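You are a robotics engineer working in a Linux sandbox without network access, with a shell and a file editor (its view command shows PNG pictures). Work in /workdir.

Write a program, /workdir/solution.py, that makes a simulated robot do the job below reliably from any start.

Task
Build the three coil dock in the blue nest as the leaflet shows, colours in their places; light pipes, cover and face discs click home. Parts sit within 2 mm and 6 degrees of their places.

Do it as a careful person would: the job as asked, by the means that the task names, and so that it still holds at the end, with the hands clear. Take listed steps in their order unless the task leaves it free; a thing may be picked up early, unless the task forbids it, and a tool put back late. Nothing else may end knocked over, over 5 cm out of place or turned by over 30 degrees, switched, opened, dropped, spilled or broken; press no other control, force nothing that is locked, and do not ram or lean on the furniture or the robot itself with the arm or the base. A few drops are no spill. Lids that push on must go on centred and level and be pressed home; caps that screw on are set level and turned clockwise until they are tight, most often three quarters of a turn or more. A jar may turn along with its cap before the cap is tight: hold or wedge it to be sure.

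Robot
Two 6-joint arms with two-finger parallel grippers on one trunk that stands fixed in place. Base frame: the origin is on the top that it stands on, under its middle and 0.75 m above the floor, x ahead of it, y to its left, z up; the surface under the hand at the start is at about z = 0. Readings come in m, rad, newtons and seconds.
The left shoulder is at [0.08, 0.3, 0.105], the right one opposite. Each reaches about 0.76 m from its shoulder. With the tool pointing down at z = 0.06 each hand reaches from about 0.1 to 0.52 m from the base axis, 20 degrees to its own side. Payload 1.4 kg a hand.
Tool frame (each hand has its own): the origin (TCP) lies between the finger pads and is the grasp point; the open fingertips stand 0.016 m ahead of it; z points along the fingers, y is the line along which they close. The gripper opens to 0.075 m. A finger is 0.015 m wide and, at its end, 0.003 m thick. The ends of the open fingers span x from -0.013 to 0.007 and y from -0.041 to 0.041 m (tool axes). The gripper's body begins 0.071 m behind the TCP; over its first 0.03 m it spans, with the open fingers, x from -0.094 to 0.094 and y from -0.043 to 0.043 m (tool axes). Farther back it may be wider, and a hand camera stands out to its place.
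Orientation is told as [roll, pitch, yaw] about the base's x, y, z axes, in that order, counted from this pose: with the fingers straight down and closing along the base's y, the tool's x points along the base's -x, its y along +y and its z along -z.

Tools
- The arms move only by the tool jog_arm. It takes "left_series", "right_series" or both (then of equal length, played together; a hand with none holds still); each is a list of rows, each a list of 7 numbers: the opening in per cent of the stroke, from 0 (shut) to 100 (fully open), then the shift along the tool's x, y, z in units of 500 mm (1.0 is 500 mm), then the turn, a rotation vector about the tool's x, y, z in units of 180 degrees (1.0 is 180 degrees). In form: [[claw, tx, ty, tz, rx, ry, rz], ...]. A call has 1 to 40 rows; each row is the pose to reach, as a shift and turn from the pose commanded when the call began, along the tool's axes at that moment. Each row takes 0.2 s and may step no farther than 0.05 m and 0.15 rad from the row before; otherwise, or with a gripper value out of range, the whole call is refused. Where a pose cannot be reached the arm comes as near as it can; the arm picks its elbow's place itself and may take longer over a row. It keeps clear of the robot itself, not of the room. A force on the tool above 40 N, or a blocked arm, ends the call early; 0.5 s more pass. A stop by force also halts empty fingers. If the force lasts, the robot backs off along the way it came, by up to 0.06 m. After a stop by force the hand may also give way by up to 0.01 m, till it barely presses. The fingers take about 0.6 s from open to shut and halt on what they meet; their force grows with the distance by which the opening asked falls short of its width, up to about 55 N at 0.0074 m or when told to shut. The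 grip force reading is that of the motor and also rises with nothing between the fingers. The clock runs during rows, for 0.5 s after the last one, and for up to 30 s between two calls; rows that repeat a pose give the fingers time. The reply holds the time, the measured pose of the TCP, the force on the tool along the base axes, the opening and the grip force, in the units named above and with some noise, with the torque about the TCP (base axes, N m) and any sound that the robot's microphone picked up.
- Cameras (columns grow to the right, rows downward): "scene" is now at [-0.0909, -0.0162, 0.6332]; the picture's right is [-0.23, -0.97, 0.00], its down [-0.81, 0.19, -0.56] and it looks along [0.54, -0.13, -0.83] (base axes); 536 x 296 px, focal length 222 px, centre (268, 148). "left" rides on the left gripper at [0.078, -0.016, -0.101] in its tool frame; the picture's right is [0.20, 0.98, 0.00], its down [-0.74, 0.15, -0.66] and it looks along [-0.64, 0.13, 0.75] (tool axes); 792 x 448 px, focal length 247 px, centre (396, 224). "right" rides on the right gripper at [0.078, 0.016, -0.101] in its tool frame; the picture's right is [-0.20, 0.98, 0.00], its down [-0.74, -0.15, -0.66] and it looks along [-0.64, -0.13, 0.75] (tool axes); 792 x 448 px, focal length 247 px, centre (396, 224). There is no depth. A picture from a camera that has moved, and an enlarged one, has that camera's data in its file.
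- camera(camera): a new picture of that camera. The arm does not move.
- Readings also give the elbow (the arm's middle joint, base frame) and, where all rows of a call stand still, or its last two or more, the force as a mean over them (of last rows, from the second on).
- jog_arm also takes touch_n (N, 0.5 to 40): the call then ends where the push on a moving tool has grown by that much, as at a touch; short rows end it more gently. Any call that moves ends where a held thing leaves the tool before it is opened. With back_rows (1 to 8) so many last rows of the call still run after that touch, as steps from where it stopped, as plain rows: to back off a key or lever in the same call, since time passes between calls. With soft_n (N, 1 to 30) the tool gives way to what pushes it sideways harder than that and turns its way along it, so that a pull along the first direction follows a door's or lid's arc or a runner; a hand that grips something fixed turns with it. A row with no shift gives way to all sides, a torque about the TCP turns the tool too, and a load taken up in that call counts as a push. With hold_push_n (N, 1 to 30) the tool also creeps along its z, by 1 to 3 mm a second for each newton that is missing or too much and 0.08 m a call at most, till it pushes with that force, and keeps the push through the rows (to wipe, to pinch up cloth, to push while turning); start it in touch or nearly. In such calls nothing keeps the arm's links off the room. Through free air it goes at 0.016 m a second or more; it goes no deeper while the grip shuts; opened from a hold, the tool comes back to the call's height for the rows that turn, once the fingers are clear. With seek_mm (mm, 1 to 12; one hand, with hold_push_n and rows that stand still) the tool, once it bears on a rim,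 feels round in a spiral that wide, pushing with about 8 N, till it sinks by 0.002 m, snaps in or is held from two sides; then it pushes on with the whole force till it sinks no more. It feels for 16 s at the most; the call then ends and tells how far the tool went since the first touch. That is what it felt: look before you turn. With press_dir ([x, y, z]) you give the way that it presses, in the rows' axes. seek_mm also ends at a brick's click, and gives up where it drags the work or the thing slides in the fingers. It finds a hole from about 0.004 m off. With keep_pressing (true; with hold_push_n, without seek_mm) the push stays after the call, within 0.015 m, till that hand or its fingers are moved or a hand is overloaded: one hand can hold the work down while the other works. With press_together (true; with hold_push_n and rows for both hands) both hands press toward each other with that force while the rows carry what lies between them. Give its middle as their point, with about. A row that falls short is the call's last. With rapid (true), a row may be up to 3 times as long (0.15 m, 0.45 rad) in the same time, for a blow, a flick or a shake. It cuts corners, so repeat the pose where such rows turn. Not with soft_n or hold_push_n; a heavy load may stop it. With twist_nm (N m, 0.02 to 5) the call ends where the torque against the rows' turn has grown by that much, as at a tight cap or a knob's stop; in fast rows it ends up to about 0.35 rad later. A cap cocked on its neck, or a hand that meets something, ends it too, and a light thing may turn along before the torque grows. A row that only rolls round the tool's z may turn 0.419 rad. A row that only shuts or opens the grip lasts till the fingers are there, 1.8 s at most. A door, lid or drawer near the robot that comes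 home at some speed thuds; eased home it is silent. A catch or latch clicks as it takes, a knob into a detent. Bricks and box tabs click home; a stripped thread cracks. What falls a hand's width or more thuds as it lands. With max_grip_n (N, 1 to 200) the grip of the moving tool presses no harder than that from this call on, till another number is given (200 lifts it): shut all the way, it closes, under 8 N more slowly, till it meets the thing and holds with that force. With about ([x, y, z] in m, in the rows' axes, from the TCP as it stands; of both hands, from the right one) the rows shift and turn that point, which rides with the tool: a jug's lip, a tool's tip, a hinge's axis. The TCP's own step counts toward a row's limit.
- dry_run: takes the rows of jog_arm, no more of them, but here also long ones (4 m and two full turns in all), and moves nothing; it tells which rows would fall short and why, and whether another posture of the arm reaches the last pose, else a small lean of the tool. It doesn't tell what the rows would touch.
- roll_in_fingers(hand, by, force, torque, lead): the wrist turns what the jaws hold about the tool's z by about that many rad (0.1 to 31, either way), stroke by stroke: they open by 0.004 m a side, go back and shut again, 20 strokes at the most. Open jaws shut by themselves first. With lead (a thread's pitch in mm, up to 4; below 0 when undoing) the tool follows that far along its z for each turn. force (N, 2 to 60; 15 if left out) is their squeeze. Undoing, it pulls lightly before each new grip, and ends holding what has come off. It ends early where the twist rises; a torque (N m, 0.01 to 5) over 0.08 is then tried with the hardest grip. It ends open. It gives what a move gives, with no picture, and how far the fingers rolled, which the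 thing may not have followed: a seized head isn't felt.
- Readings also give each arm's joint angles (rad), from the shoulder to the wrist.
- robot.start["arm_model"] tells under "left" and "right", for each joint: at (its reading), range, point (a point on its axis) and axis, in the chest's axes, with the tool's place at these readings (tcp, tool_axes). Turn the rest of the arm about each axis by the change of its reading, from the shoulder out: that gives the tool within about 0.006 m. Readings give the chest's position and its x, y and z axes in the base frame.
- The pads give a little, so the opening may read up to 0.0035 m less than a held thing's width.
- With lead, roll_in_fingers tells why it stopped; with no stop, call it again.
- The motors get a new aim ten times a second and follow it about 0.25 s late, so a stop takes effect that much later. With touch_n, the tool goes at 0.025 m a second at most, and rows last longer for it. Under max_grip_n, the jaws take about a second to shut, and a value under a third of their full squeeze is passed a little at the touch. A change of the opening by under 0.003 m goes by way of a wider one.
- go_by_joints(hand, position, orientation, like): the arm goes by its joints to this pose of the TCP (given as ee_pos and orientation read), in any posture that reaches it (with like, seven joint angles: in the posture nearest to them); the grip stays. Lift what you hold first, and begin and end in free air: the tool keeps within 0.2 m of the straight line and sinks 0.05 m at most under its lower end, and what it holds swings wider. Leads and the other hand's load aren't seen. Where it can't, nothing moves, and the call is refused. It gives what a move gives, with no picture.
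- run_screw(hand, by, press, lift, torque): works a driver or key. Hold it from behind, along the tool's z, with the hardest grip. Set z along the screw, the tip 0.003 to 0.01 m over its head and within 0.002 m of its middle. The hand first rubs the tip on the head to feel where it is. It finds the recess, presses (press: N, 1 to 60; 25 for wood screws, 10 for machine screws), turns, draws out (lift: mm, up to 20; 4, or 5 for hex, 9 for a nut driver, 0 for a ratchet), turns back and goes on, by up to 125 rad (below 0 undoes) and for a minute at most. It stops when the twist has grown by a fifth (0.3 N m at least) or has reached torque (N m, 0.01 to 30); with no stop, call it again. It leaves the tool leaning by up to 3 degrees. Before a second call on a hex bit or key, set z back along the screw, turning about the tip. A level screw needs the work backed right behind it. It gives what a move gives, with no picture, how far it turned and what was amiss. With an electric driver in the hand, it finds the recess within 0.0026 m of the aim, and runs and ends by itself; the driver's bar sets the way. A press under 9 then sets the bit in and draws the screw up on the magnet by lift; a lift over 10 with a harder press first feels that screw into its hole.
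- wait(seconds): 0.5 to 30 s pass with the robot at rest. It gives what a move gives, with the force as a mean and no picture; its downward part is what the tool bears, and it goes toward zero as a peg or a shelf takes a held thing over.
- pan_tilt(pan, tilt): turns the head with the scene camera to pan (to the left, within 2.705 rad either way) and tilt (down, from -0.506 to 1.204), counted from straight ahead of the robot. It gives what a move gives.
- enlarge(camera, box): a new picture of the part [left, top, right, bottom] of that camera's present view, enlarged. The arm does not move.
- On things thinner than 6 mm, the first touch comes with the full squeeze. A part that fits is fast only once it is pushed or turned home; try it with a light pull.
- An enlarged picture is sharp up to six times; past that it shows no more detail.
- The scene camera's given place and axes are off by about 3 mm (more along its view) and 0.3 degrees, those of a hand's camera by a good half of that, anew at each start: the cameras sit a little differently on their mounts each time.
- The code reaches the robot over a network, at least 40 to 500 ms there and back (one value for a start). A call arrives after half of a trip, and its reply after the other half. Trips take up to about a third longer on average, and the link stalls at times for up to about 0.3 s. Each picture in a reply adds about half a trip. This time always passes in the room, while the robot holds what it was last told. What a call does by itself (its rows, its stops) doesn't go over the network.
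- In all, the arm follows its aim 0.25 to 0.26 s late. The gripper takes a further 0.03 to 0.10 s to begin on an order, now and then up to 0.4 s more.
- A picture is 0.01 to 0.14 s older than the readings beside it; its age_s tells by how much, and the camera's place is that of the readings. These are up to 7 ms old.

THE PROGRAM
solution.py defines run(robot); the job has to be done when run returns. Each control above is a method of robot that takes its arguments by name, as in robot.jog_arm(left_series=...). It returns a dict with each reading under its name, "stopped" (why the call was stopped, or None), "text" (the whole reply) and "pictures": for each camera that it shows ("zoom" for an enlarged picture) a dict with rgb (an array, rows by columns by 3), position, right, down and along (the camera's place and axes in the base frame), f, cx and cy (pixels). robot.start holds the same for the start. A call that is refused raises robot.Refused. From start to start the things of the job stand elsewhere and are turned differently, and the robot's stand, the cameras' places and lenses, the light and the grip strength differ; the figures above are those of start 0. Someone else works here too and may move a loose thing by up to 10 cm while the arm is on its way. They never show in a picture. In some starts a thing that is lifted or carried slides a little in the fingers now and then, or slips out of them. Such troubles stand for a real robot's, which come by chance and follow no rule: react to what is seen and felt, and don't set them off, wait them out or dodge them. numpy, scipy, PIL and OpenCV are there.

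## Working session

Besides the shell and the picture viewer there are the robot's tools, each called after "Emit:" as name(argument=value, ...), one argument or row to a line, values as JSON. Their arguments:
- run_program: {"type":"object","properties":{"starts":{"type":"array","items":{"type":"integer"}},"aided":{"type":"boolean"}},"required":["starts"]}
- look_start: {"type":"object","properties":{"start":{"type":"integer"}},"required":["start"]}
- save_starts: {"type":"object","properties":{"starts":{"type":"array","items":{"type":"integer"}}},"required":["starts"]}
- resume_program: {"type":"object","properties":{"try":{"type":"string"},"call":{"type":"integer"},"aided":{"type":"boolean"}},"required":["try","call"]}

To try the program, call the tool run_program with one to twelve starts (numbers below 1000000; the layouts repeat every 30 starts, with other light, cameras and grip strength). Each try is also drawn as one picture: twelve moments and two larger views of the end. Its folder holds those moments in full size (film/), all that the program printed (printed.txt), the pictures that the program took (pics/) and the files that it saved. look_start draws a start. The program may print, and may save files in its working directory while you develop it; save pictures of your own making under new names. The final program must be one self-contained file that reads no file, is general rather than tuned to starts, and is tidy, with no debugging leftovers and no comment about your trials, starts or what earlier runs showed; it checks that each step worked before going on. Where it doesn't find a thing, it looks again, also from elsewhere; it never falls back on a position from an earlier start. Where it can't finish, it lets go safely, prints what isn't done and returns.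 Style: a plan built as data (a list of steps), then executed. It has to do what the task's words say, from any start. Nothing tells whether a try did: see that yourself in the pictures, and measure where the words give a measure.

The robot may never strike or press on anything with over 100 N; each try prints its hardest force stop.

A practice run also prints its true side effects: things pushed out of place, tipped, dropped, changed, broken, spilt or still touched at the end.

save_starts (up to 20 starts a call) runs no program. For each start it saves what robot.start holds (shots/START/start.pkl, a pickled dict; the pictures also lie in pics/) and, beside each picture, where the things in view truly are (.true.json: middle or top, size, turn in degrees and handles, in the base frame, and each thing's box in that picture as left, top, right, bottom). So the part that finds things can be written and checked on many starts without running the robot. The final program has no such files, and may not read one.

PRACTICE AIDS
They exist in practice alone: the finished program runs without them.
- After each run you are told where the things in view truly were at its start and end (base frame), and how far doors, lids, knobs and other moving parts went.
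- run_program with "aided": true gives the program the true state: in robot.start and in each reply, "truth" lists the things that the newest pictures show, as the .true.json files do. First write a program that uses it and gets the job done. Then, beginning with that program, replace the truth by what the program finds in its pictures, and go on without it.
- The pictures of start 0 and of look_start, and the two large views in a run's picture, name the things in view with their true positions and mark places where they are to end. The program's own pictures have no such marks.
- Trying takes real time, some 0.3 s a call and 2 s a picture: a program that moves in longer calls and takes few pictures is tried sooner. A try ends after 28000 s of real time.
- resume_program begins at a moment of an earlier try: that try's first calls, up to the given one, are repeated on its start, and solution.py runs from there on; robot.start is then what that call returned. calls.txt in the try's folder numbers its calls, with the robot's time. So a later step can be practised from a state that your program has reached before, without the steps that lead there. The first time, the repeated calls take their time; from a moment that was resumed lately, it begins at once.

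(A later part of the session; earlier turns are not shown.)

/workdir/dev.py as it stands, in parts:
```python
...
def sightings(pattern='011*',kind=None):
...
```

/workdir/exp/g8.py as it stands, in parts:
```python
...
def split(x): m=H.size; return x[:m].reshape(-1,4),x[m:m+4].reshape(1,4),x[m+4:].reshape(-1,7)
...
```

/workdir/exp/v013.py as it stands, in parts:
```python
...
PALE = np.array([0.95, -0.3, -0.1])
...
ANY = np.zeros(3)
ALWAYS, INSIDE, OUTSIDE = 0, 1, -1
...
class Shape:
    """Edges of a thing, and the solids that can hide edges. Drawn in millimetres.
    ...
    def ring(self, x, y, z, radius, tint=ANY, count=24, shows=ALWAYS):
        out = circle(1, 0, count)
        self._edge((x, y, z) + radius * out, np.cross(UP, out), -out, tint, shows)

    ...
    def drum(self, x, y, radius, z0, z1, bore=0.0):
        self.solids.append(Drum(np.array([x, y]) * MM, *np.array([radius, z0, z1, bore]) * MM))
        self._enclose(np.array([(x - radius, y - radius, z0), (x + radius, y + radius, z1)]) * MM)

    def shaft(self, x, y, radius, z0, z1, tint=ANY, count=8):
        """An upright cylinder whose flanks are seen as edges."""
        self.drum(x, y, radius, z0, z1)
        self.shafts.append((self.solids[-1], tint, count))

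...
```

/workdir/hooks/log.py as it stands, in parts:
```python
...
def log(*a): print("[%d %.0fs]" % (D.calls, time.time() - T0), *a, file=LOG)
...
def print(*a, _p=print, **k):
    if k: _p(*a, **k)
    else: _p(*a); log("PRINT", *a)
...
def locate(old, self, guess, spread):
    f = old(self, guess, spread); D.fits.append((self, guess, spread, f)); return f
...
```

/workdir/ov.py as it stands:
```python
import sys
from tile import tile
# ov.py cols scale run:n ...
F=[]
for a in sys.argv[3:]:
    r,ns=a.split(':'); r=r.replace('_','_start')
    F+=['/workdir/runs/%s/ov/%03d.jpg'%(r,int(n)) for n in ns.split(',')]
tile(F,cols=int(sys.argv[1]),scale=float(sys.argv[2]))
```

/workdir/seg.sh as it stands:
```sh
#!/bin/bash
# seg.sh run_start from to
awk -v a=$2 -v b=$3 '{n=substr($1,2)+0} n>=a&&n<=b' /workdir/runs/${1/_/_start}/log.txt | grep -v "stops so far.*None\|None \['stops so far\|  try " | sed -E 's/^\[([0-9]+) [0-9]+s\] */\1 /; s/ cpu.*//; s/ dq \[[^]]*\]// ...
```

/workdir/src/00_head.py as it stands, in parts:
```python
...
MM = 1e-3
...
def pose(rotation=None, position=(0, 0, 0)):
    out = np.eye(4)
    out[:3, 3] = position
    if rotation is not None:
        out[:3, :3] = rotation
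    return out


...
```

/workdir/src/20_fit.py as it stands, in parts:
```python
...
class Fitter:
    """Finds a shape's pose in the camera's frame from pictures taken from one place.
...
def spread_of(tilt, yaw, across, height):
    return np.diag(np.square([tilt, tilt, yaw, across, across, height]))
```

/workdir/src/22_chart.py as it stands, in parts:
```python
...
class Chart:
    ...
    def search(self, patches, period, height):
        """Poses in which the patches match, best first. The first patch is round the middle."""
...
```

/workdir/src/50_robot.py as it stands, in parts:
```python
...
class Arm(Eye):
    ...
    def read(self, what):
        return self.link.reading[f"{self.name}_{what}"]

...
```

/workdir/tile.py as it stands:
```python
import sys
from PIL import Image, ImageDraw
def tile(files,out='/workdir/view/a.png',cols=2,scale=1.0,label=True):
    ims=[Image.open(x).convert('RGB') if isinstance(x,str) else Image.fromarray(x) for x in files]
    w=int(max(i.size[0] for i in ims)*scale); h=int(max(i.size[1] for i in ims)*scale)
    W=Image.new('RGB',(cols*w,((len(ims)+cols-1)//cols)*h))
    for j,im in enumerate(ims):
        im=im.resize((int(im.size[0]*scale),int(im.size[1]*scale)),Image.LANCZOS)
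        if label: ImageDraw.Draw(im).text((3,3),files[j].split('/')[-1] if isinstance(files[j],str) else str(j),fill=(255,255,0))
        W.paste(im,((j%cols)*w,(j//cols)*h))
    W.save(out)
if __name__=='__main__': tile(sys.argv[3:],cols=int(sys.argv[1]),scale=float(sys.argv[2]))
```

```bash
cd /workdir && ./seg.sh 023_124 100 175 140 | grep -v "HELD OK 0.[89].*t(-*0.[0-2] -*0.[0-2] -*0.[0-2])"
```

```text
100 grip right 34.0 -> 34.1 N 0.0
101 move right n=8 at [392.7 143.9 40.4] err [ 1.1 -0.3 -1. ] F [1. 3. 0.] w 34.1
101 TAKE fan [0.4, 0.16, -0.001] tilt 0 to [0.305, 0.34, 0.024] left cost 0.7 pitch -0 yaw -30 -> -0
103 move right n=58 at [ 293.2 -257.2 534.9] err [-0.7 -0.5 -0.3] F [-1. 1. -1.] w 34.1
105 move left n=46 at [396.4 161.4 51.1] err [-1.5 0.1 0.7] F [ 0. -1. 2.] w 56.7
106 see#58 left fan OK 0.95 n=106 r(-0.7 -0.8 0.3) t(1.1 0.9 5.0)
107 move left n=5 at [396.2 162.7 35.8] err [-1.3 0.5 -1. ] F [ 1. -1. -0.] w 36.5
108 see#59 left fan OK 0.93 n=106 r(-0.3 -0.3 0.2) t(0.4 0.1 0.8)
109 move left n=4 at [397.2 162.6 25.9] err [-0.2 0.3 0.3] F [ 0. -1. 1.] w 36.5
110 see#60 left fan OK 0.94 n=106 r(-0.1 -0.1 -0.0) t(-0.2 0.2 0.1)
111 grip left 0.0 -> 24.9 N 19.2
112 move left n=9 at [399.8 162.3 55.4] err [ 1.3 -0.7 0.5] F [ 2. -1. -0.] w 24.9
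113 see#61 left fan HELD OK 0.94 n=80 r(-0.4 0.4 0.4) t(-0.3 -0.1 -0.1)
114 move left n=29 at [303.4 340. 66.3] err [ 0.4 -0.3 -0.2] F [0. 0. 1.] w 24.9
115 see#62 left nest OK 0.88 n=433 r(-0.0 0.3 -0.2) t(-0.4 -0.8 -0.6)
116 move left n=5 at [303.2 339.5 56.3] err [ 0.2 -0.8 -0.3] F [-0. 0. -0.] w 24.9
117 see#64 left nest OK 0.88 n=423 r(0.1 0.1 -0.1) t(0.2 -0.1 -0.0)
118 move left n=2 at [303.3 340.3 55.6] err [0.3 0. 0. ] F [-1. -0. 0.] w 24.9
119 see#66 left nest OK 0.88 n=421 r(0.1 0.0 0.1) t(-0.2 0.2 -0.1)
120 move left n=7 at [302.3 340.3 50.9] err [-0.8 0.1 2.8] F [-0. -1. 11.] w 24.9
121 move left n=3 push 3 at [301.6 339.7 49.7] err [-1.5 -0.6 1.7] F [-0. 0. 12.] w 25.3
122 see#68 left nest OK 0.87 n=385 r(0.0 -0.0 0.0) t(0.6 0.3 -0.7)
122 see#69 left fan HELD OK 0.89 n=81 r(-0.4 0.2 0.3) t(-0.3 1.4 3.0)
122 INSERT fan False clicks 0/0 r(0.0 -0.1 0.2) t(-0.3 1.8 2.4)
123 move left n=4 at [304.6 339.9 56.6] err [ 1.4 -0.4 0.4] F [-1. 0. -1.] w 25.3
124 see#70 left nest OK 0.89 n=424 r(0.0 0.0 -0.1) t(0.2 -0.2 0.2)
124 see#71 left fan HELD OK 0.85 0.95 n=80 r(-10.4 0.3 0.0) t(-0.2 -1.9 1.5)
125 move left n=6 at [305.7 339.4 55.1] err [ 0.4 -0.9 0.8] F [-2. -0. -1.] w 25.3
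126 see#72 left nest OK 0.87 n=395 r(-0.2 0.1 -0.1) t(-0.1 -1.8 0.1)
126 see#73 left fan HELD OK 0.94 n=80 r(-0.5 0.3 -0.0) t(-0.1 0.1 0.5)
127 move left n=2 at [305.7 340.7 54.5] err [0.3 0.4 0.4] F [-2. 1. -0.] w 25.3
128 see#74 left nest OK 0.87 n=396 r(0.1 0.0 0.1) t(-0.5 0.2 0.4)
129 move left n=7 at [303.3 339.7 49.2] err [-2.1 -0.6 2.7] F [4. 0. 8.] w 25.3
130 move left n=3 push 3 at [303.2 340.4 48.3] err [-2.2 0.1 1.8] F [ 1. -2. 9.] w 25.3
131 see#76 left nest OK 0.85 n=381 r(0.1 -0.0 0.0) t(-0.1 0.6 -1.1)
131 see#77 left fan HELD OK 0.90 n=79 r(0.5 0.4 0.1) t(-0.4 0.9 2.9)
131 INSERT fan False clicks 0/0 r(0.6 0.6 0.0) t(-0.5 2.8 2.8)
132 move left n=4 at [305.8 340.2 55. ] err [ 0.5 -0.2 0.4] F [-2. -1. -1.] w 25.3
133 see#78 left nest OK 0.89 n=395 r(-0.0 -0.0 -0.0) t(0.5 -0.4 0.4)
133 see#79 left fan HELD OK 0.86 n=79 r(-0.3 0.1 0.1) t(-0.2 0.4 2.0)
134 move left n=2 at [305.1 340.2 53.4] err [-0.3 -0.3 0. ] F [-1. -0. -0.] w 25.3
135 see#80 left nest OK 0.88 n=401 r(-0.0 0.0 0.0) t(-0.1 -0.1 0.1)
135 see#81 left fan HELD OK 0.81 0.86 n=78 r(-0.1 0.0 -0.1) t(-0.3 0.6 2.1)
136 move left n=7 at [303.9 339.9 49.7] err [-1.5 -0.6 4. ] F [ 2. -0. 10.] w 25.3
137 move left n=4 push 3 at [303.9 340.4 48.9] err [-1.5 -0.1 3.3] F [ 6. -1. 18.] w 25.3
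138 see#82 left nest OK 0.85 n=399 r(0.1 0.0 0.1) t(-0.5 0.5 -1.2)
138 see#83 left fan HELD OK 0.92 n=80 r(0.3 0.4 0.2) t(-0.1 0.2 0.7)
138 INSERT fan False clicks 0/0 r(0.2 0.2 -0.1) t(-0.9 1.6 3.8)
139 move left n=3 at [305.7 341. 54.5] err [0.4 0.5 0.4] F [-1. -0. -0.] w 25.3
140 see#84 left nest OK 0.88 n=397 r(-0.0 -0.0 -0.1) t(0.0 -0.3 0.3)
140 see#85 left fan HELD OK 0.79 0.86 n=80 r(0.4 0.3 0.1) t(-0.1 0.5 1.5)
141 move left n=2 at [305. 340.9 52.2] err [-0.4 0.3 -0.7] F [-2. -0. -0.] w 25.3
142 see#86 left nest OK 0.88 n=401 r(-0.0 -0.1 0.1) t(-0.1 -0.3 0.2)
142 see#87 left fan HELD OK 0.79 0.86 n=80 r(0.2 0.2 0.1) t(-0.1 0.2 0.6)
143 move left n=6 at [304.5 340.3 49.5] err [-0.9 -0.2 4.2] F [ 3. 0. 17.] w 25.3
144 move left n=4 push 3 at [304.8 340.6 49.1] err [-0.5 0. 3.8] F [ 4. -1. 18.] w 25.3
145 see#88 left nest OK 0.84 n=391 r(0.1 -0.1 0.0) t(0.3 0.6 -1.2)
145 see#89 left fan HELD OK 0.85 0.85 n=78 r(0.9 0.4 0.4) t(-0.6 1.8 3.9)
145 INSERT fan False clicks 0/0 r(0.3 0.2 0.1) t(-0.2 1.1 4.8)
145 PRINT Trouble: the fan does not go in.
146 grip left 0.0 -> 25.3 N 21.0
147 move left n=10 at [304.9 341. 79.6] err [ 0.5 0.5 -0. ] F [2. 2. 0.] w 25.3
147 SETDOWN
148 move left n=26 at [398.2 361. 40.1] err [-1.6 -0.1 -0.5] F [-0. 0. 0.] w 25.3
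149 see#90 left fan HELD OK 0.82 0.89 n=80 r(0.7 -0.0 -0.1) t(0.0 0.1 0.3)
150 move left n=11 push 4 at [399.3 359.9 23.2] err [-0.5 -1.2 2.6] F [-2. 4. 12.] w 25.3
151 grip left 34.0 -> 34.0 N 0.1
152 move left n=8 at [399.7 360.7 40.9] err [ 0.4 0.2 -0. ] F [ 0. -0. -0.] w 34.0
152 TAKE fan [0.399, 0.359, 0.003] tilt 1 to [0.304, 0.34, 0.024] left cost 0.6 pitch -0 yaw 0 -> 89
153 move left n=26 at [395.6 357.2 53.1] err [-1.2 -1.6 -1. ] F [0. 0. 0.] w 56.3
154 see#91 left fan OK 0.94 n=106 r(-1.5 -0.0 0.2) t(1.2 -3.2 0.4)
155 move left n=6 at [395.1 360.6 36.3] err [-1.3 0.3 -0.9] F [0. 1. 0.] w 36.4
156 see#92 left fan OK 0.93 n=106 r(-0.2 0.2 0.0) t(0.1 -0.7 0.1)
157 move left n=4 at [396.1 359.1 25.6] err [-0.2 -1.3 -0.1] F [-0. -0. -0.] w 36.4
158 see#93 left fan OK 0.94 n=106 r(-0.3 0.1 0.1) t(0.1 0.6 -0.2)
159 grip left 0.0 -> 25.0 N 17.6
160 move left n=9 at [395.7 361. 53.8] err [-0.3 0.2 0.1] F [ 1. 0. -1.] w 25.0
161 see#94 left fan HELD OK 0.93 n=78 r(0.7 0.5 0.3) t(-0.1 0.3 -0.3)
162 move left n=31 at [303.2 336.9 65.2] err [-1.1 -0.7 -0.3] F [-0. -1. 2.] w 25.0
163 see#95 left nest OK 0.77 n=239 r(0.1 -0.2 -0.2) t(-0.2 -0.7 0.5)
164 move left n=5 at [302.6 338. 55.3] err [-1.2 0.1 -0.2] F [ 0. -1. 0.] w 25.0
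165 see#97 left nest OK 0.78 n=233 r(0.1 -0.2 0.0) t(-0.4 -0.3 0.2)
166 move left n=2 at [303.7 339.2 54.3] err [ 0. 1.1 -0.1] F [-0. -1. -0.] w 25.0
167 see#99 left nest OK 0.79 n=234 r(0.1 -0.1 -0.0) t(-0.1 0.1 0.3)
168 move left n=2 at [303.5 337.8 54.8] err [-0. -0.4 0.3] F [ 1. 0. -1.] w 25.0
169 see#101 left nest OK 0.80 n=229 r(0.0 -0.1 0.1) t(-0.2 0.1 0.1)
170 move left n=7 at [303. 338. 48.5] err [-0.5 -0.3 1.5] F [-1. -1. 3.] w 25.0
171 move left n=2 push 3 at [302.7 337.8 48.1] err [-0.8 -0.5 1.1] F [-0. 1. 9.] w 25.0
172 see#103 left nest OK 0.81 n=232 r(-0.1 -0.1 0.0) t(0.1 -0.5 -0.5)
172 see#104 left fan HELD OK 0.96 n=61 r(0.1 0.4 -0.2) t(0.6 0.1 1.2)
172 INSERT fan True clicks 0/0 r(-0.0 0.0 -0.3) t(0.7 -0.4 1.6)
173 grip left 34.0 -> 34.2 N 0.1
174 move left n=8 at [304.3 338.6 69.5] err [ 0.9 -0.3 0.5] F [ 0. -1. -2.] w 34.2
175 see#105 left nest OK 0.80 n=248 r(0.0 -0.1 -0.0) t(0.2 -0.3 0.5)
```

```bash
cd /workdir && ls runs/023_start124 | head -20; for k in floor board fan "light pipe" "heat sink" ferrite coil cover face; do echo "== $k"; grep -h "CHECK.*$k" runs/02[0-3]_start*/log.txt | sed -E 's/.*r\(([^)]*)\) t\(([^)]*)\).*/\1 \2/' | python -c "
import sys,numpy as np
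a=np.loadtxt(sys.stdin,ndmin=2); np.set_printoptions(precision=2,suppress=True); print(len(a),'med',np.median(a,0),'sd',1.48*np.median(abs(a-np.median(a,0)),0),'max',abs(a).max(0))"; done
```

```text
calls.txt
film
film.png
log.txt
ov
pics
printed.txt
scan1.pkl
scan2.pkl
solution.py
== floor
20 med [0.05 0.   0.   0.   0.   0.1 ] sd [0.44 0.   0.15 0.15 0.15 0.22] max [0.6 0.5 0.2 0.4 0.3 0.6]
== board
20 med [-0.05 -0.05  0.    0.   -0.15  0.4 ] sd [0.22 0.15 0.15 0.3  0.22 0.3 ] max [0.4 0.4 0.1 0.5 0.5 1. ]
== fan
16 med [-0.2   0.    0.    0.    0.1   0.45] sd [0.15 0.3  0.15 0.3  0.22 0.22] max [0.3 0.5 0.3 0.6 0.5 1.1]
== light pipe
48 med [ 0.   0.   0.  -0.1  0.   0.3] sd [0.15 0.15 0.   0.15 0.15 0.15] max [1.1 1.7 0.  9.  7.5 4.3]
== heat sink
42 med [ 0.   0.   0.  -0.1  0.   0.1] sd [0.15 0.15 0.   0.22 0.3  0.15] max [0.3 0.3 0.  0.6 0.5 0.6]
== ferrite
42 med [ 0.3  0.   0.   0.1 -0.1  0.3] sd [0.67 0.44 0.   0.3  0.3  0.15] max [1.2 1.6 0.  0.6 0.6 0.8]
== coil
42 med [ 0.   0.   0.  -0.1  0.   0.2] sd [0.15 0.15 0.   0.15 0.15 0.3 ] max [0.6 0.5 0.  0.5 0.6 0.7]
== cover
11 med [-0.1  0.1  0.   0.  -0.1  0.8] sd [0.15 0.   0.15 0.15 0.15 0.15] max [0.3 0.1 0.2 0.1 0.2 1. ]
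== face
32 med [ 0.   -0.05  0.    0.05  0.    0.2 ] sd [0.15 0.22 0.   0.07 0.15 0.3 ] max [2.6 2.5 0.  0.6 0.5 1.4]
```

```bash
cd /workdir && grep -h "CHECK floor\|CHECK board\|CHECK fan" runs/023_start124/log.txt; python ov.py 2 0.8 023_124:66,68,69,71
```

```text
[58 211s] CHECK floor r(-0.0 0.5 -0.1) t(0.2 0.0 0.1)
[80 297s] CHECK board r(-0.1 -0.1 0.1) t(0.2 -0.4 0.7)
[176 590s] CHECK fan r(0.0 0.5 -0.3) t(-0.2 -0.5 1.1)
```

View /workdir/view/a.png

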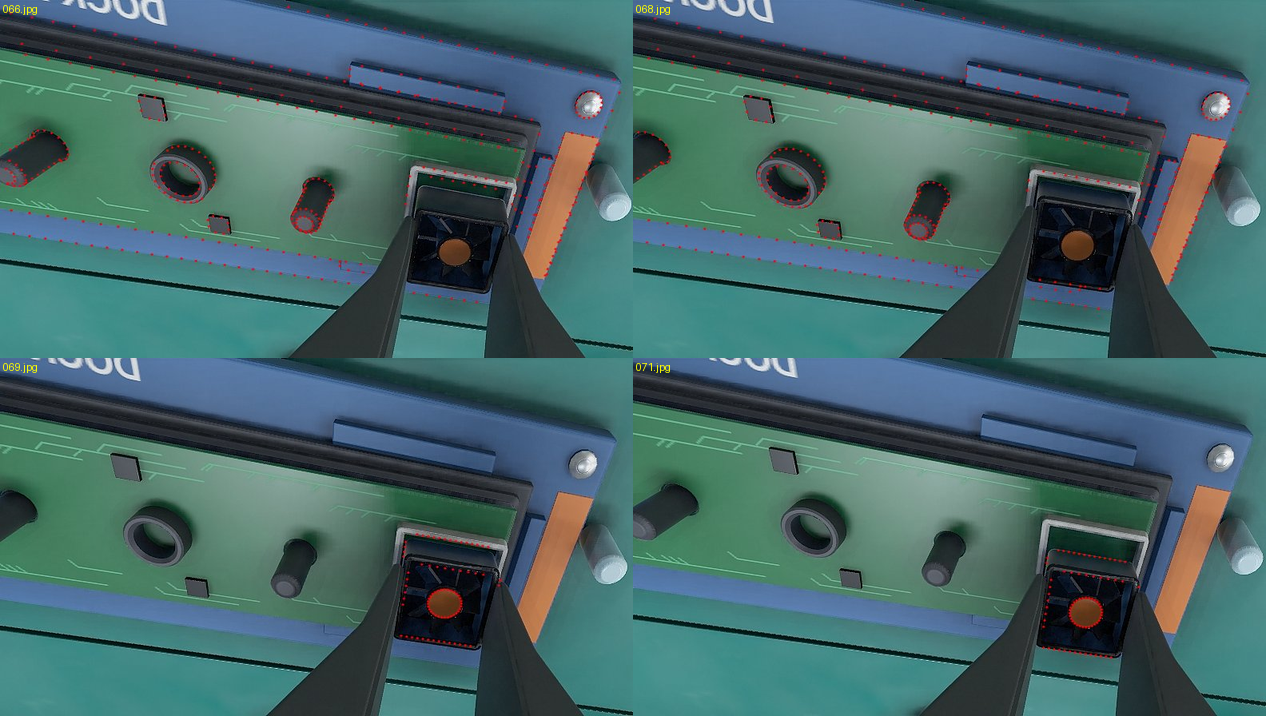

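```bash
cd /workdir && cat > /tmp/dq.py <<'E'
import re,glob,numpy as np
np.set_printoptions(precision=2,suppress=True,linewidth=200)
rows=[]
for f in sorted(glob.glob('runs/02[0-3]_start*/log.txt')):
    last={}
    for l in open(f):
        m=re.search(r'move (\w+) n=(\d+) (push \d+)? *at \[([^]]*)\] err \[([^]]*)\] dq \[([^]]*)\] F \[([^]]*)\]',l)
        if not m: continue
        h=m[1]; at,err,dq,F=[np.array(m[k].split(),float) for k in (4,5,6,7)]
        cur=dict(n=int(m[2]),push=bool(m[3]),at=at,err=err,dq=dq,F=F,f=f,h=h)
        if h in last:
            cur['d']=at-err-last[h]['at']; cur['prev']=last[h]; rows.append(cur)
        last[h]=cur
def down(r): return 'd' in r and not r['push'] and r['d'][2]<-4 and np.hypot(*r['d'][:2])<.5*-r['d'][2] and r['n']<9 and r['F'][2]<4
def rob(a): return 1.48*np.median(abs(a-np.median(a,0)),0)
A=[r for r in rows if down(r)]
def radial(r):
    c=np.array([60,300 if r['h']=='left' else -300]); u=r['at'][:2]-c; u/=np.linalg.norm(u); return np.array([r['err'][:2]@u, np.cross(u,r['err'][:2]), r['err'][2]])
for name,S in (('down',A),('down after down',[r for r in A if down(r['prev'])]),('down after small',[r for r in A if r['prev']['n']<=3]),('small',[r for r in rows if r['n']<=3 and not r['push'] and r['F'][2]<4])):
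    e=np.array([radial(r) for r in S]); q=np.array([r['dq'] for r in S])
    print(name,len(S),'err mean',e.mean(0),'sd',e.std(0),'rob',rob(e),'dq mean',q.mean(0),'sd',q.std(0))
S=[r for r in A if down(r['prev'])]
a=np.array([r['prev']['dq'] for r in S]); b=np.array([r['dq'] for r in S])
print('corr',[round(np.corrcoef(a[:,k],b[:,k])[0,1],2) for k in range(6)],'slope',[round(np.polyfit(a[:,k],b[:,k],1)[0],2) for k in range(6)])
a=np.array([radial(r['prev']) for r in S]); b=np.array([radial(r) for r in S])
print('corr',[round(np.corrcoef(a[:,k],b[:,k])[0,1],2) for k in range(3)])
E
python /tmp/dq.py 2>&1 | grep -v Deprec
```

```text
  c=np.array([60,300 if r['h']=='left' else -300]); u=r['at'][:2]-c; u/=np.linalg.norm(u); return np.array([r['err'][:2]@u, np.cross(u,r['err'][:2]), r['err'][2]])
down 1117 err mean [-0.31  0.03 -0.29] sd [0.69 0.83 1.23] rob [0.59 0.68 0.74] dq mean [-0.01  0.06  1.42 -0.42 -0.05 -0.04] sd [2.46 4.05 5.99 4.95 2.29 2.66]
down after down 344 err mean [-0.36  0.04 -0.2 ] sd [0.65 0.8  1.16] rob [0.57 0.68 0.74] dq mean [ 0.11 -0.15  1.45 -0.18 -0.01 -0.04] sd [2.35 3.89 5.49 4.42 2.1  2.55]
down after small 187 err mean [-0.11  0.04 -0.11] sd [0.43 0.43 0.73] rob [0.35 0.38 0.59] dq mean [ 0.19  0.02  0.57 -0.21  0.11  0.2 ] sd [1.83 2.92 4.4  4.28 2.24 2.04]
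small 980 err mean [ 0.04 -0.03  0.12] sd [0.86 0.63 0.91] rob [0.72 0.53 0.74] dq mean [ 0.11 -0.15 -0.33  0.24  0.06 -0.02] sd [1.98 3.03 5.64 3.94 2.1  2.07]
corr [np.float64(-0.19), np.float64(0.34), np.float64(0.11), np.float64(0.17), np.float64(0.28), np.float64(-0.0)] slope [np.float64(-0.16), np.float64(0.3), np.float64(0.08), np.float64(0.12), np.float64(0.25), np.float64(-0.0)]
corr [np.float64(0.37), np.float64(-0.05), np.float64(0.46)]
```

```bash
cd /workdir && grep -n "did not close\|do not get\|not seen in the fingers\|has moved" runs/02[0-3]_start*/log.txt | cut -c1-150; grep -n "TAKE pink" runs/023_start104/log.txt | cut -c1-150
```

```text
runs/020_start101/log.txt:701:[547 1309s] PRINT Trouble: the fingers did not close on the black face disc.
runs/020_start101/log.txt:714:[558 1327s] PRINT Trouble: the fingers did not close on the black face disc.
runs/023_start104/log.txt:704:[556 1621s] PRINT Trouble: the fingers did not close on the pink face disc.
runs/023_start104/log.txt:718:[568 1650s] PRINT Trouble: the fingers did not close on the pink face disc.
runs/023_start106/log.txt:648:[513 1704s] PRINT Trouble: the fingers did not close on the black face disc.
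runs/023_start111/log.txt:144:[104 337s] PRINT Trouble: the fingers do not get down beside the fan.
runs/023_start111/log.txt:160:[115 353s] PRINT Trouble: the fingers do not get down beside the fan.
runs/023_start111/log.txt:177:[126 376s] PRINT Trouble: the fingers do not get down beside the fan.
runs/023_start111/log.txt:194:[137 395s] PRINT Trouble: the fingers do not get down beside the fan.
runs/023_start111/log.txt:210:[148 416s] PRINT Trouble: the fingers do not get down beside the fan.
runs/023_start111/log.txt:226:[159 435s] PRINT Trouble: the fingers do not get down beside the fan.
692:[544 1573s] TAKE pink face disc [0.583, -0.433, 0.0] tilt 0 to [0.309, -0.243, 0.041] right cost 2.8 pitch -15 yaw -134 -> 91
706:[557 1624s] TAKE pink face disc [0.584, -0.433, 0.0] tilt 0 to [0.309, -0.243, 0.041] right cost 3.9 pitch -15 yaw -134 -> 91
720:[569 1654s] TAKE pink face disc [0.581, -0.429, 0.0] tilt 0 to [0.309, -0.243, 0.041] right cost 5.1 pitch -22 yaw -134 -> -89
```

```bash
cd /workdir && ./seg.sh 023_104 544 580 150; echo; ./seg.sh 023_106 500 524 150;  echo; ./seg.sh 020_101 536 548 150
```

```text
544 see#308 right grey face disc OK 0.90 n=110 r(0.0 -0.1 0.0) t(0.0 -0.1 0.3)
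544 CHECK grey face disc r(0.0 -0.1 0.0) t(0.1 -0.1 0.2)
544 TAKE pink face disc [0.583, -0.433, 0.0] tilt 0 to [0.309, -0.243, 0.041] right cost 2.8 pitch -15 yaw -134 -> 91
546 move right n=77 at [ 582.9 -434.6 53.6] err [-0.6 -1.8 1.9] F [-3. 2. -0.] w 75.1
547 see#309 right pink face disc OK 0.92 n=128 r(-0.0 0.0 0.1) t(1.3 0.7 0.2)
548 move right n=7 at [ 584.4 -432.1 37.2] err [0.4 0.7 2.5] F [ 3. -2. 1.] w 62.2
549 see#310 right pink face disc OK 0.91 n=129 r(0.0 0.0 -0.1) t(-0.3 -0.5 0.7)
550 move right n=5 at [ 583.3 -432.9 25.6] err [-0.7 0. 1.5] F [ 1. -0. 0.] w 62.2
551 see#311 right pink face disc OK 0.91 n=129 r(0.1 0.2 0.0) t(-0.6 0.4 -0.4)
552 move right n=2 at [ 584.1 -432.2 26.3] err [0.2 0.7 2.1] F [ 1. -0. 0.] w 62.2
553 move right n=2 at [ 584.8 -433.5 27.1] err [ 0.9 -0.6 2.9] F [-2. 2. -1.] w 62.2
554 move right n=2 at [ 583.7 -432. 24.7] err [-0.1 0.9 0.5] F [-0. 1. 0.] w 62.2
555 grip right 0.0 -> 0.2 N 0.1
556 grip right 62.0 -> 61.8 N 0.1
556 PRINT Trouble: the fingers did not close on the pink face disc.
557 move right n=10 at [ 585. -430.5 57.1] err [-0.4 0.8 -0.3] F [-0. -0. -1.] w 61.8
557 TAKE pink face disc [0.584, -0.433, 0.0] tilt 0 to [0.309, -0.243, 0.041] right cost 3.9 pitch -15 yaw -134 -> 91
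558 move right n=8 at [ 582.4 -433.4 53. ] err [-1.4 -0.5 1.3] F [ 0. -1. 0.] w 74.8
559 see#312 right pink face disc OK 0.93 n=128 r(0.1 0.2 0.1) t(-1.9 4.8 0.5)
560 move right n=7 at [ 581.9 -428. 36.5] err [0. 0.9 1.6] F [ 1. -0. 0.] w 61.7
561 see#313 right pink face disc OK 0.89 n=129 r(0.1 0.0 0.1) t(-0.2 1.0 -0.2)
562 move right n=5 at [ 582.1 -427.1 25.4] err [0.4 1.5 1. ] F [ 1. -0. 0.] w 61.7
563 see#314 right pink face disc OK 0.91 n=129 r(0.1 -0.1 0.0) t(-0.3 0.1 0.0)
564 move right n=2 at [ 581.9 -429.1 26.4] err [ 0.4 -0.5 2. ] F [-1. 0. -0.] w 61.7
565 move right n=2 at [ 582.1 -426.5 25.4] err [0.6 2.1 1. ] F [ 4. -2. 0.] w 61.7
566 move right n=2 at [ 581.5 -429. 25.1] err [-0. -0.4 0.7] F [-1. -0. -1.] w 61.7
567 grip right 0.0 -> 0.0 N 0.5
568 grip right 62.0 -> 61.4 N 0.1
568 PRINT Trouble: the fingers did not close on the pink face disc.
569 move right n=10 at [ 583.2 -429.5 55.6] err [ 0.5 0.1 -0.6] F [ 1. -2. 1.] w 61.4
569 TAKE pink face disc [0.581, -0.429, 0.0] tilt 0 to [0.309, -0.243, 0.041] right cost 5.1 pitch -22 yaw -134 -> -89
570 move right n=16 at [ 580.6 -429.6 54.6] err [-0.5 -0.5 2.2] F [0. 0. 0.] w 74.9
571 see#315 right pink face disc OK 0.92 n=118 r(0.0 0.1 0.0) t(-1.8 2.3 -0.0)
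572 move right n=7 at [ 581.5 -425.7 39. ] err [2.1 1.4 3.4] F [-3. 1. 0.] w 63.0
573 see#316 right pink face disc OK 0.91 n=125 r(-0.0 0.0 0.0) t(-0.1 0.1 -0.6)
574 move right n=6 at [ 578.1 -425.9 24. ] err [-1.3 1.2 -0.9] F [ 1. -1. 1.] w 61.5
575 see#317 right pink face disc OK 0.90 n=118 r(-0.0 0.0 0.0) t(-0.2 0.4 0.2)
576 move right n=2 at [ 579.5 -427. 26.8] err [ 0.2 -0. 1.9] F [-1. 0. -1.] w 61.5
577 move right n=2 at [ 578.7 -426.5 25.7] err [-0.6 0.4 0.7] F [ 1. -1. 1.] w 61.5
578 grip right 0.0 -> 50.9 N 16.0
579 move right n=9 at [ 578.9 -427.4 53.3] err [ 0.4 -0.1 1. ] F [-0. -0. 0.] w 50.9
580 see#318 right pink face disc HELD OK 0.88 n=107 r(0.1 0.2 -0.0) t(-0.6 -0.5 0.3)

500 move left n=11 at [291.4 130.1 76.2] err [ 0.6 -0.2 1.3] F [ 1. 0. -1.] w 66.5
501 see#283 left nest OK 0.90 n=513 r(-0.1 -0.0 -0.0) t(0.2 -0.8 -0.2)
502 see#284 left cover OK 0.97 n=272 r(-0.3 0.1 -0.2) t(0.2 0.0 1.2)
502 CHECK cover r(-0.3 0.1 -0.2) t(0.0 -0.1 0.7)
502 TAKE black face disc [0.445, -0.39, -0.0] tilt 0 to [0.4, -0.04, 0.0] right cost 0.6 pitch -0 yaw 60 -> 135
503 move left n=31 at [291.8 257.4 535.7] err [-2.1 0.7 0.5] F [-0. 0. 0.] w 66.5
505 move right n=53 at [ 444.7 -393.5 50. ] err [ 1.2 -0.7 0.5] F [-0. 0. 1.] w 75.0
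506 see#285 right black face disc OK 0.74 0.70 n=132 r(-0.3 -0.2 -0.4) t(3.1 -6.1 -3.1)
507 move right n=7 at [ 446. -395.2 31.5] err [ 1.3 -0.7 -0.3] F [-2. 0. -0.] w 61.9
508 see#286 right black face disc OK 0.71 n=132 r(-0.3 0.4 -0.1) t(0.3 -1.2 -0.6)
509 move right n=4 at [ 445.9 -393.7 22.4] err [1. 0.9 1.2] F [0. 0. 2.] w 61.9
510 see#287 right black face disc OK 0.71 n=132 r(-0.1 0.2 0.0) t(0.3 0.2 0.1)
511 move right n=2 at [ 443.9 -395. 20.4] err [-1.2 -0.4 -0.8] F [-1. 1. 1.] w 61.9
512 !! jog_arm stopped in row 1 (right hand): the held thing left the tool; the commanded pose is now the measured one ['stopped in row 1 (right hand)
512 grip right 0.0 -> 36.5 N 0.0
513 grip right 62.0 -> 62.4 N 0.0
513 PRINT Trouble: the fingers did not close on the black face disc.
514 move right n=10 at [ 444.6 -395.2 50.5] err [ 2.6 -1.2 -0.7] F [ 0. -1. -0.] w 62.4
514 TAKE black face disc [0.446, -0.392, -0.001] tilt 0 to [0.4, -0.04, 0.0] right cost 0.6 pitch -0 yaw 30 -> 135
516 move right n=13 at [ 445.6 -395.5 48.2] err [ 1.6 -1.8 -0.5] F [0. 0. 0.] w 74.9
517 see#288 right black face disc OK 0.72 0.68 n=132 r(-0.3 0.3 -0.0) t(2.0 -4.3 -1.4)
518 move right n=6 at [ 446.5 -398.8 31.5] err [ 0.3 -1.4 0.2] F [0. 1. 1.] w 62.2
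519 see#289 right black face disc OK 0.69 n=133 r(-0.0 -0.3 -0.1) t(0.2 -0.7 -0.6)
520 move right n=5 at [ 446.5 -396.2 19.7] err [ 0.2 1.4 -0.8] F [-1. -0. 0.] w 62.2
521 see#290 right black face disc OK 0.73 n=132 r(-0.1 -0.3 0.1) t(0.2 0.7 -0.9)
522 grip right 0.0 -> 51.1 N 16.0
523 move right n=9 at [ 449.2 -397.6 47.4] err [ 1.6 -0.4 0.4] F [ 2. 0. -1.] w 51.1
524 see#291 right black face disc HELD OK 0.84 0.84 n=117 r(-0.1 1.2 0.0) t(2.5 1.5 -1.7)
524 SETDOWN

537 move left n=61 at [293.3 256.9 535.3] err [-0.6 0.3 0.1] F [ 0. -0. 0.] w 65.7
539 move right n=63 at [ 513. -523.9 48.2] err [-1.4 0.8 -2. ] F [ 4. -1. 1.] w 75.0
540 see#321 right black face disc OK 0.76 0.77 n=56 r(-0.1 -0.8 0.1) t(-0.2 1.6 1.3)
541 move right n=5 at [ 514.4 -521.8 31. ] err [ 0.6 2.4 -2.4] F [ 3. -1. 0.] w 62.0
542 see#322 right black face disc OK 0.71 n=56 r(-0.1 -0.6 -0.0) t(-0.4 0.2 0.3)
543 move right n=4 at [ 512.9 -522.3 23. ] err [-0.6 1.8 -0.7] F [ 2. -2. 1.] w 62.0
544 see#323 right black face disc OK 0.72 n=56 r(-0.2 -0.8 -0.0) t(-1.0 0.3 0.4)
545 move right n=2 at [ 513.1 -523.6 23.7] err [-0. 0.2 -0.1] F [ 4. -2. -0.] w 62.0
546 grip right 0.0 -> 0.2 N 9.5
547 grip right 62.0 -> 62.1 N 0.1
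547 PRINT Trouble: the fingers did not close on the black face disc.
548 move right n=10 at [ 513.6 -526.9 57.1] err [-0.3 -0.8 1.4] F [-3. 2. -1.] w 62.1
548 TAKE black face disc [0.517, -0.526, 0.0] tilt 1 to [0.296, 0.004, 0.041] right cost 2.2 pitch -0 yaw 90 -> 90
```

```bash
cd /workdir && python ov.py 2 0.8 023_106:285,287,291 023_104:311
```

```text
(no output)
```

View /workdir/view/a.png

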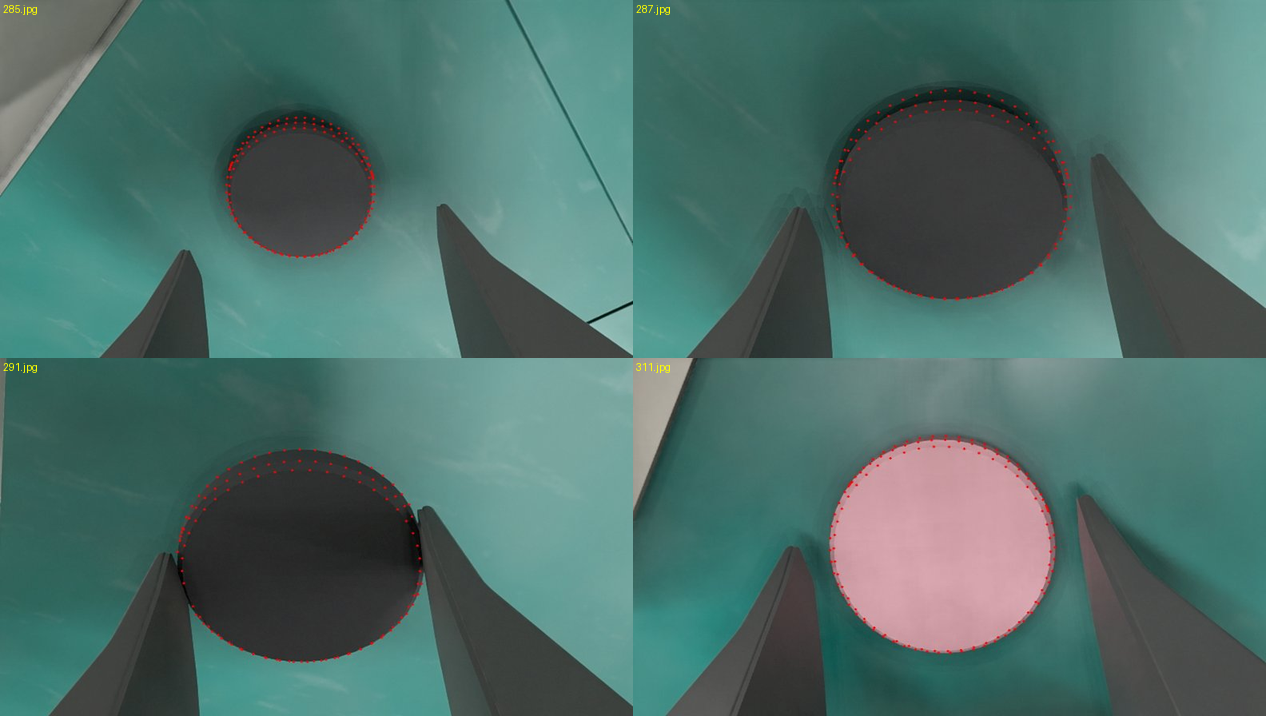

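```bash
cd /workdir && cat dev.py | head -80; grep -h "INSERT.*face\|PRESS" runs/02[0-3]_start*/log.txt | cut -c1-110 | sed -E 's/^\[[^]]*\] //' | head -60
```

```text
import glob,pickle,sys,time
for _f in sorted(glob.glob('/workdir/src/*.py')): exec(compile(open(_f).read(),_f,'exec'))
sys.path.insert(0,'/workdir')
from tile import tile
np.set_printoptions(precision=3,suppress=True,linewidth=200)
def overlay(fitter,where,gamma=0.7,only=None):
    out=[]
    seen={id(p):r for p,r in fitter.seen(where)}
    for p in fitter.pictures:
        if only is not None and not only(p): continue
        im=(255*(p.rgb/255.)**gamma).astype('uint8').copy()
        if id(p) in seen:
            for u,v in p.project(apply(where,seen[id(p)][:,:3])):
                cv2.circle(im,(int((u-.5)*16),int((v-.5)*16)),14,(255,0,0),-1,cv2.LINE_AA,4)
        out.append(im)
    return out
def rectify(pics,where,x0,x1,y0,y1,z,ppm=5,gamma=0.7):
    X,Y=np.meshgrid(np.arange(x0,x1,1/ppm),np.arange(y1,y0,-1/ppm)); P=apply(where,np.stack([X,Y,X*0+z],-1)*MM)
    out=np.zeros(X.shape+(3,))
    for p in sorted(pics,key=lambda p:p.f):
        px=p.project(P); m=p.inside(px,1); out[m]=p.colours(px)[m]
    out=(255*(out/255)**gamma).astype('uint8')
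    for x in range(int(np.ceil(x0/10))*10,int(x1),10):
        u=int((x-x0)*ppm); cv2.line(out,(u,0),(u,6),(255,255,0)); 
        if x%20==0: cv2.putText(out,str(x),(u-10,18),0,0.35,(255,255,0))
    for y in range(int(np.ceil(y0/10))*10,int(y1),10):
        v=int((y1-y)*ppm); cv2.line(out,(0,v),(6,v),(255,255,0)); cv2.putText(out,str(y),(8,v+4),0,0.35,(255,255,0))
    return out
def shape_fit(make,params,views,free,reach=(1.0,0.6,0.4,0.3,0.2,0.2,0.2),sig=2.0):
    """views: list of [pictures, where, blinds]; joint fit of poses and shape params"""
    params=dict(params); p0=dict(params); n=len(free)
    for w in reach:
        A=np.eye(n)/sig**2; b=np.array([(p0[k]-params[k])/sig**2 for k in free]); keep=[]
        for v in views:
            pics,where,bl=v; sh=make(**params); F=Fitter(pics,sh,bl); eye=inverse(where)[:3,3]
            def allrows(s):
                s.hides=lambda pts,e,grow=0:np.zeros(len(pts),bool); s.edges=[e*np.r_[np.ones(12),0] for e in s.edges]; return s.samples(eye)
            base=allrows(make(**params)); D=[]
            for k in free:
                r=allrows(make(**{**params,k:params[k]+1e-6})); 
                if len(r)!=len(base): r=allrows(make(**{**params,k:params[k]-1e-6})); D.append((base[:,:3]-r[:,:3])/1e-6)
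                else: D.append((r[:,:3]-base[:,:3])/1e-6)
            D=np.array(D); index={tuple(r):i for i,r in enumerate(base)}
            Hh=np.zeros((6+n,6+n)); g=np.zeros(6+n)
            for pic,rows,pull,miss,trust,sigma in F.matches(where,w*MM):
                i=[index[tuple(r)] for r in rows]
                J=np.c_[pull,np.einsum('knj,nj->nk',D[:,i],pull[:,3:])]; wt=trust/(sigma+.5)**2
                Hh+=(J*wt[:,None]).T@J; g+=J.T@(wt*miss)
            Hp=Hh[:6,:6]+np.linalg.inv(spread_of(.03,.03,.005,.005)); K=np.linalg.solve(Hp,np.c_[Hh[:6,6:],g[:6]])
            A+=Hh[6:,6:]-Hh[6:,:6]@K[:,:n]; b+=g[6:]-Hh[6:,:6]@K[:,n]; keep.append(K)
        d=np.linalg.solve(A,b)
        for k,x in zip(free,d): params[k]+=x
        for v,K in zip(views,keep): v[1]=moved(v[1],K[:,n]-K[:,:n]@d)
    sd=np.sqrt(np.diag(np.linalg.inv(A)))
    print(' '.join('%s=%.2f(%.2f)'%(k,params[k],s) for k,s in zip(free,sd)))
    return params
def pics_of(s): return [Picture(s['full'])]+[Picture(z) for z in s['zoom']]
def unraw(d):
    T=d['pose']; return Picture(dict(rgb=cv2.imdecode(d['png'],1),f=d['f'],cx=d['c'][0],cy=d['c'][1],right=T[:3,0],down=T[:3,1],along=T[:3,2],position=T[:3,3]))
def save(im,name='a'): cv2.imwrite('/workdir/view/%s.png'%name,np.clip(im,0,255).astype('uint8')[...,::-1])
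KINDS = {"dock floor": FLOOR, "green circuit board": BOARD, "small fan": FAN, "light pipe": PIPE, "finned heat sink": SINK, "ferrite disc": FERRITE, "blue rimmed coil": COILS[0], "yellow rimmed coil": COILS[1], "red rimmed coil": COILS[2], "white dock cover": COVER, "black face disc": FACES[0], "grey face disc": FACES[1], "pink face disc": FACES[2]}
def truth_things(T):
    out=[]
    for t in T:
        k=KINDS.get(t['name'])
        if k: out.append((k,level(*t["centre"][:2], t["centre"][2] - .016 if k is FLOOR else t["foot_top_z"][0], t["yaw"] * DEG),t['tilt']))
    f=[w[:3,3] for k,w,_ in out if k is FERRITE]
    if len(f)==3: out.append((NEST,level(f[0][0]+.063,max(p[1] for p in f)+.235,0,-90*DEG),0))
    return out
def surveys():
    for f in sorted(glob.glob('/workdir/runs/*/survey.pkl')): yield f.split('/')[-2],pickle.load(open(f,'rb'))
def sightings(pattern='011*',kind=None):
    for f in sorted(glob.glob('/workdir/runs/%s/ov/*.pkl'%pattern)):
        d=pickle.load(open(f,'rb'))
        if kind and not d['kind'].endswith(kind): continue
        d['name']=f.split('/')[-3].replace('_start','_')+':'+f[-7:-4]; d['pictures']=[unraw(p) for p in d['pics']]; B=[]
        for b in d['blinds']:
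            s=Shape()
            if isinstance(b[0],np.ndarray): s=Balls(b[0])
            else: s.solids=[Hull(h,[]) for h in b[0]]+[Drum(x[:2],*x[2:]) for x in b[1]] if len(b)==3 else [Hull(x[0],[Drum(*h) for h in x[1]]) if len(x)==2 else Drum(*x) for x in b[0]]
INSERT black face disc True clicks 4/5 r(-0.3 -0.1 -0.0) t(1.3 -0.8 0.5)
PRESS black face disc -72 0
INSERT grey face disc False clicks 5/6 r(-6.6 2.2 0.1) t(-1.1 -2.2 1.3)
INSERT grey face disc True clicks 5/6 r(0.3 0.4 -0.0) t(0.3 0.5 -0.2)
PRESS grey face disc 2 0
INSERT pink face disc True clicks 7/7 r(0.5 0.1 -0.0) t(0.1 -0.1 0.0)
INSERT black face disc True clicks 5/5 r(-0.3 0.0 0.0) t(-0.2 -1.0 -1.4)
INSERT grey face disc True clicks 6/6 r(0.1 -0.3 0.0) t(1.4 0.2 -0.7)
INSERT pink face disc True clicks 6/7 r(0.1 -0.3 0.0) t(1.0 -0.3 0.2)
PRESS pink face disc 76 0
INSERT black face disc True clicks 5/5 r(0.0 -0.5 0.0) t(1.6 0.3 -2.1)
INSERT grey face disc True clicks 6/6 r(-0.0 -0.4 -0.0) t(0.6 -0.2 -0.4)
INSERT black face disc True clicks 5/5 r(-0.1 0.1 0.0) t(-0.1 0.1 -1.0)
INSERT grey face disc True clicks 6/6 r(-0.4 0.2 0.0) t(0.7 -0.9 -0.1)
INSERT pink face disc True clicks 7/7 r(0.0 -0.2 0.0) t(-0.3 0.5 -0.5)
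PRESS light pipe 113 0
INSERT black face disc True clicks 5/5 r(-0.1 0.1 0.0) t(-0.9 -0.2 -0.2)
INSERT grey face disc True clicks 6/6 r(0.1 -0.2 0.0) t(0.2 0.6 -0.2)
INSERT pink face disc True clicks 7/7 r(0.1 0.1 -0.0) t(0.3 0.3 0.1)
INSERT black face disc True clicks 5/5 r(-0.1 -0.1 -0.0) t(0.4 0.0 -0.7)
INSERT grey face disc True clicks 6/6 r(0.3 0.1 -0.0) t(0.1 0.5 -0.4)
INSERT pink face disc True clicks 7/7 r(0.0 -0.2 0.0) t(0.6 0.2 -0.6)
INSERT black face disc True clicks 5/5 r(-0.0 -0.2 -0.0) t(0.5 0.1 -1.0)
INSERT grey face disc True clicks 6/6 r(-0.1 -0.3 -0.0) t(1.0 -0.8 -0.3)
INSERT pink face disc True clicks 7/7 r(0.1 -0.2 0.0) t(0.2 0.1 -1.1)
INSERT black face disc True clicks 5/5 r(-0.1 -0.1 -0.0) t(0.5 -0.7 0.0)
INSERT grey face disc True clicks 6/6 r(0.0 0.1 -0.0) t(0.1 0.3 0.4)
INSERT pink face disc True clicks 7/7 r(0.2 0.1 -0.0) t(-0.2 0.0 -0.6)
INSERT black face disc True clicks 5/5 r(-0.0 -0.1 -0.0) t(0.4 0.3 -2.3)
INSERT grey face disc True clicks 6/6 r(-0.1 0.2 0.0) t(-0.6 -0.4 -1.3)
INSERT pink face disc True clicks 6/7 r(0.4 -0.4 0.0) t(0.9 0.2 1.6)
PRESS pink face disc 76 0
INSERT black face disc True clicks 5/5 r(-0.1 0.1 0.0) t(-0.5 -0.4 -0.4)
PRESS black face disc -72 0
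INSERT grey face disc True clicks 6/6 r(0.1 -0.0 0.0) t(0.1 -0.1 0.7)
INSERT pink face disc True clicks 7/7 r(-0.3 0.1 0.0) t(-0.4 0.0 0.1)
INSERT black face disc True clicks 5/5 r(-0.0 -0.0 -0.0) t(0.5 0.7 0.2)
INSERT grey face disc True clicks 6/6 r(-0.1 -0.1 -0.0) t(-0.2 -0.0 -0.3)
INSERT pink face disc True clicks 7/7 r(0.1 -0.1 0.0) t(-0.4 0.5 0.3)
```

```bash
cd /workdir && tail -n +81 dev.py; cat > /tmp/f1.py <<'E'
exec(open('/workdir/dev.py').read())
def make(t_top=ANY,t_mid=ANY,t_low=ANY,t_sh=ANY):
    s = Shape()
    s.ring(0, 0, 11, 24.85, t_top, count=48)
    s.ring(0, 0, 9.75, 26, t_mid, count=56,shows=INSIDE)
    s.ring(0, 0, 9.75, 26, count=56,shows=OUTSIDE)
    s.ring(0, 0, 5.2, 26, t_low, count=56, shows=OUTSIDE)
    s.drum(0, 0, 24.85, 9, 11)
    s.shaft(0, 0, 26, 5.2, 9.75, t_sh, count=3)
    return s
shapes={'any':make(),'pale':make(ANY,PALE,PALE,PALE)}
import collections
res=collections.defaultdict(list)
for d in sightings('023*','face disc'):
    if d['eye']=='scene': continue
    z=(d['camera']@d['guess'])[2,3]
    key=(d['kind'][:5],'held' if d['held'] else 'dock' if z>.02 else 'bench')
    row=[]
    for n,sh in shapes.items():
        f=Fitter(d['pictures'],sh,d['B'] if 'B' in d else d['blinds']).locate(d['guess'],d['spread']+spread_of(.001,.001,.001,.001))
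        row.append(f)
    diff=np.linalg.norm(row[0].pose[:3,3]-row[1].pose[:3,3])/MM
    res[key].append([row[0].support,row[1].support,diff])
    if diff>.8: print(d['name'],key,'%.2f %.2f'%(row[0].support,row[1].support),(row[0].step[3:]/MM).round(1),(row[1].step[3:]/MM).round(1))
for k,v in sorted(res.items()): print(k,len(v),np.mean(v,0),np.min(v,0))
E
python /tmp/f1.py
```

```text
            B.append((s,b[-1]))
        d['blinds']=B; yield d
023_106:288 ('black', 'bench') 0.72 0.75 [ 2.2 -4.4 -1.7] [ 4.4 -3.3 -4.2]
023_106:289 ('black', 'bench') 0.71 0.75 [ 0.7 -0.6 -1.3] [ 2.6  0.3 -3.1]
023_106:290 ('black', 'bench') 0.75 0.73 [ 0.4  0.7 -1.1] [ 2.6  1.7 -3.1]
023_106:291 ('black', 'held') 0.83 0.65 [ 2.6  1.5 -1.7] [0.1 0.7 0.7]
023_106:298 ('black', 'held') 0.90 0.82 [-0.  -0.  -0.1] [ 1.  -2.   1.9]
023_106:318 ('grey ', 'dock') 0.86 0.67 [-0.2  0.4  1. ] [-0.2  1.1  1.8]
023_124:328 ('black', 'dock') 0.93 0.86 [-0.2 -0.1  0. ] [ 1.1 -0.3  1.1]
023_124:341 ('grey ', 'dock') 0.86 0.69 [-0.4 -0.1  1.2] [-0.9 -0.   1.9]
023_130:329 ('grey ', 'dock') 0.85 0.66 [-1.6  0.2  1.6] [-2.8 -0.   3.2]
023_130:343 ('pink ', 'dock') 0.69 0.71 [-1.9  0.7  2.4] [ 0.3 -0.   0.5]
('black', 'bench') 24 [0.838 0.809 0.546] [0.709 0.633 0.017]
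('black', 'dock') 4 [0.885 0.844 0.655] [0.786 0.756 0.006]
('black', 'held') 22 [0.886 0.849 0.349] [0.793 0.646 0.004]
('grey ', 'bench') 12 [0.915 0.901 0.024] [0.887 0.876 0.005]
('grey ', 'dock') 4 [0.865 0.707 0.978] [0.848 0.661 0.014]
('grey ', 'held') 15 [0.907 0.867 0.037] [0.875 0.816 0.012]
('pink ', 'bench') 21 [0.907 0.899 0.073] [0.882 0.874 0.031]
('pink ', 'dock') 4 [0.801 0.789 0.845] [0.691 0.715 0.053]
('pink ', 'held') 25 [0.867 0.849 0.088] [0.784 0.776 0.019]
```

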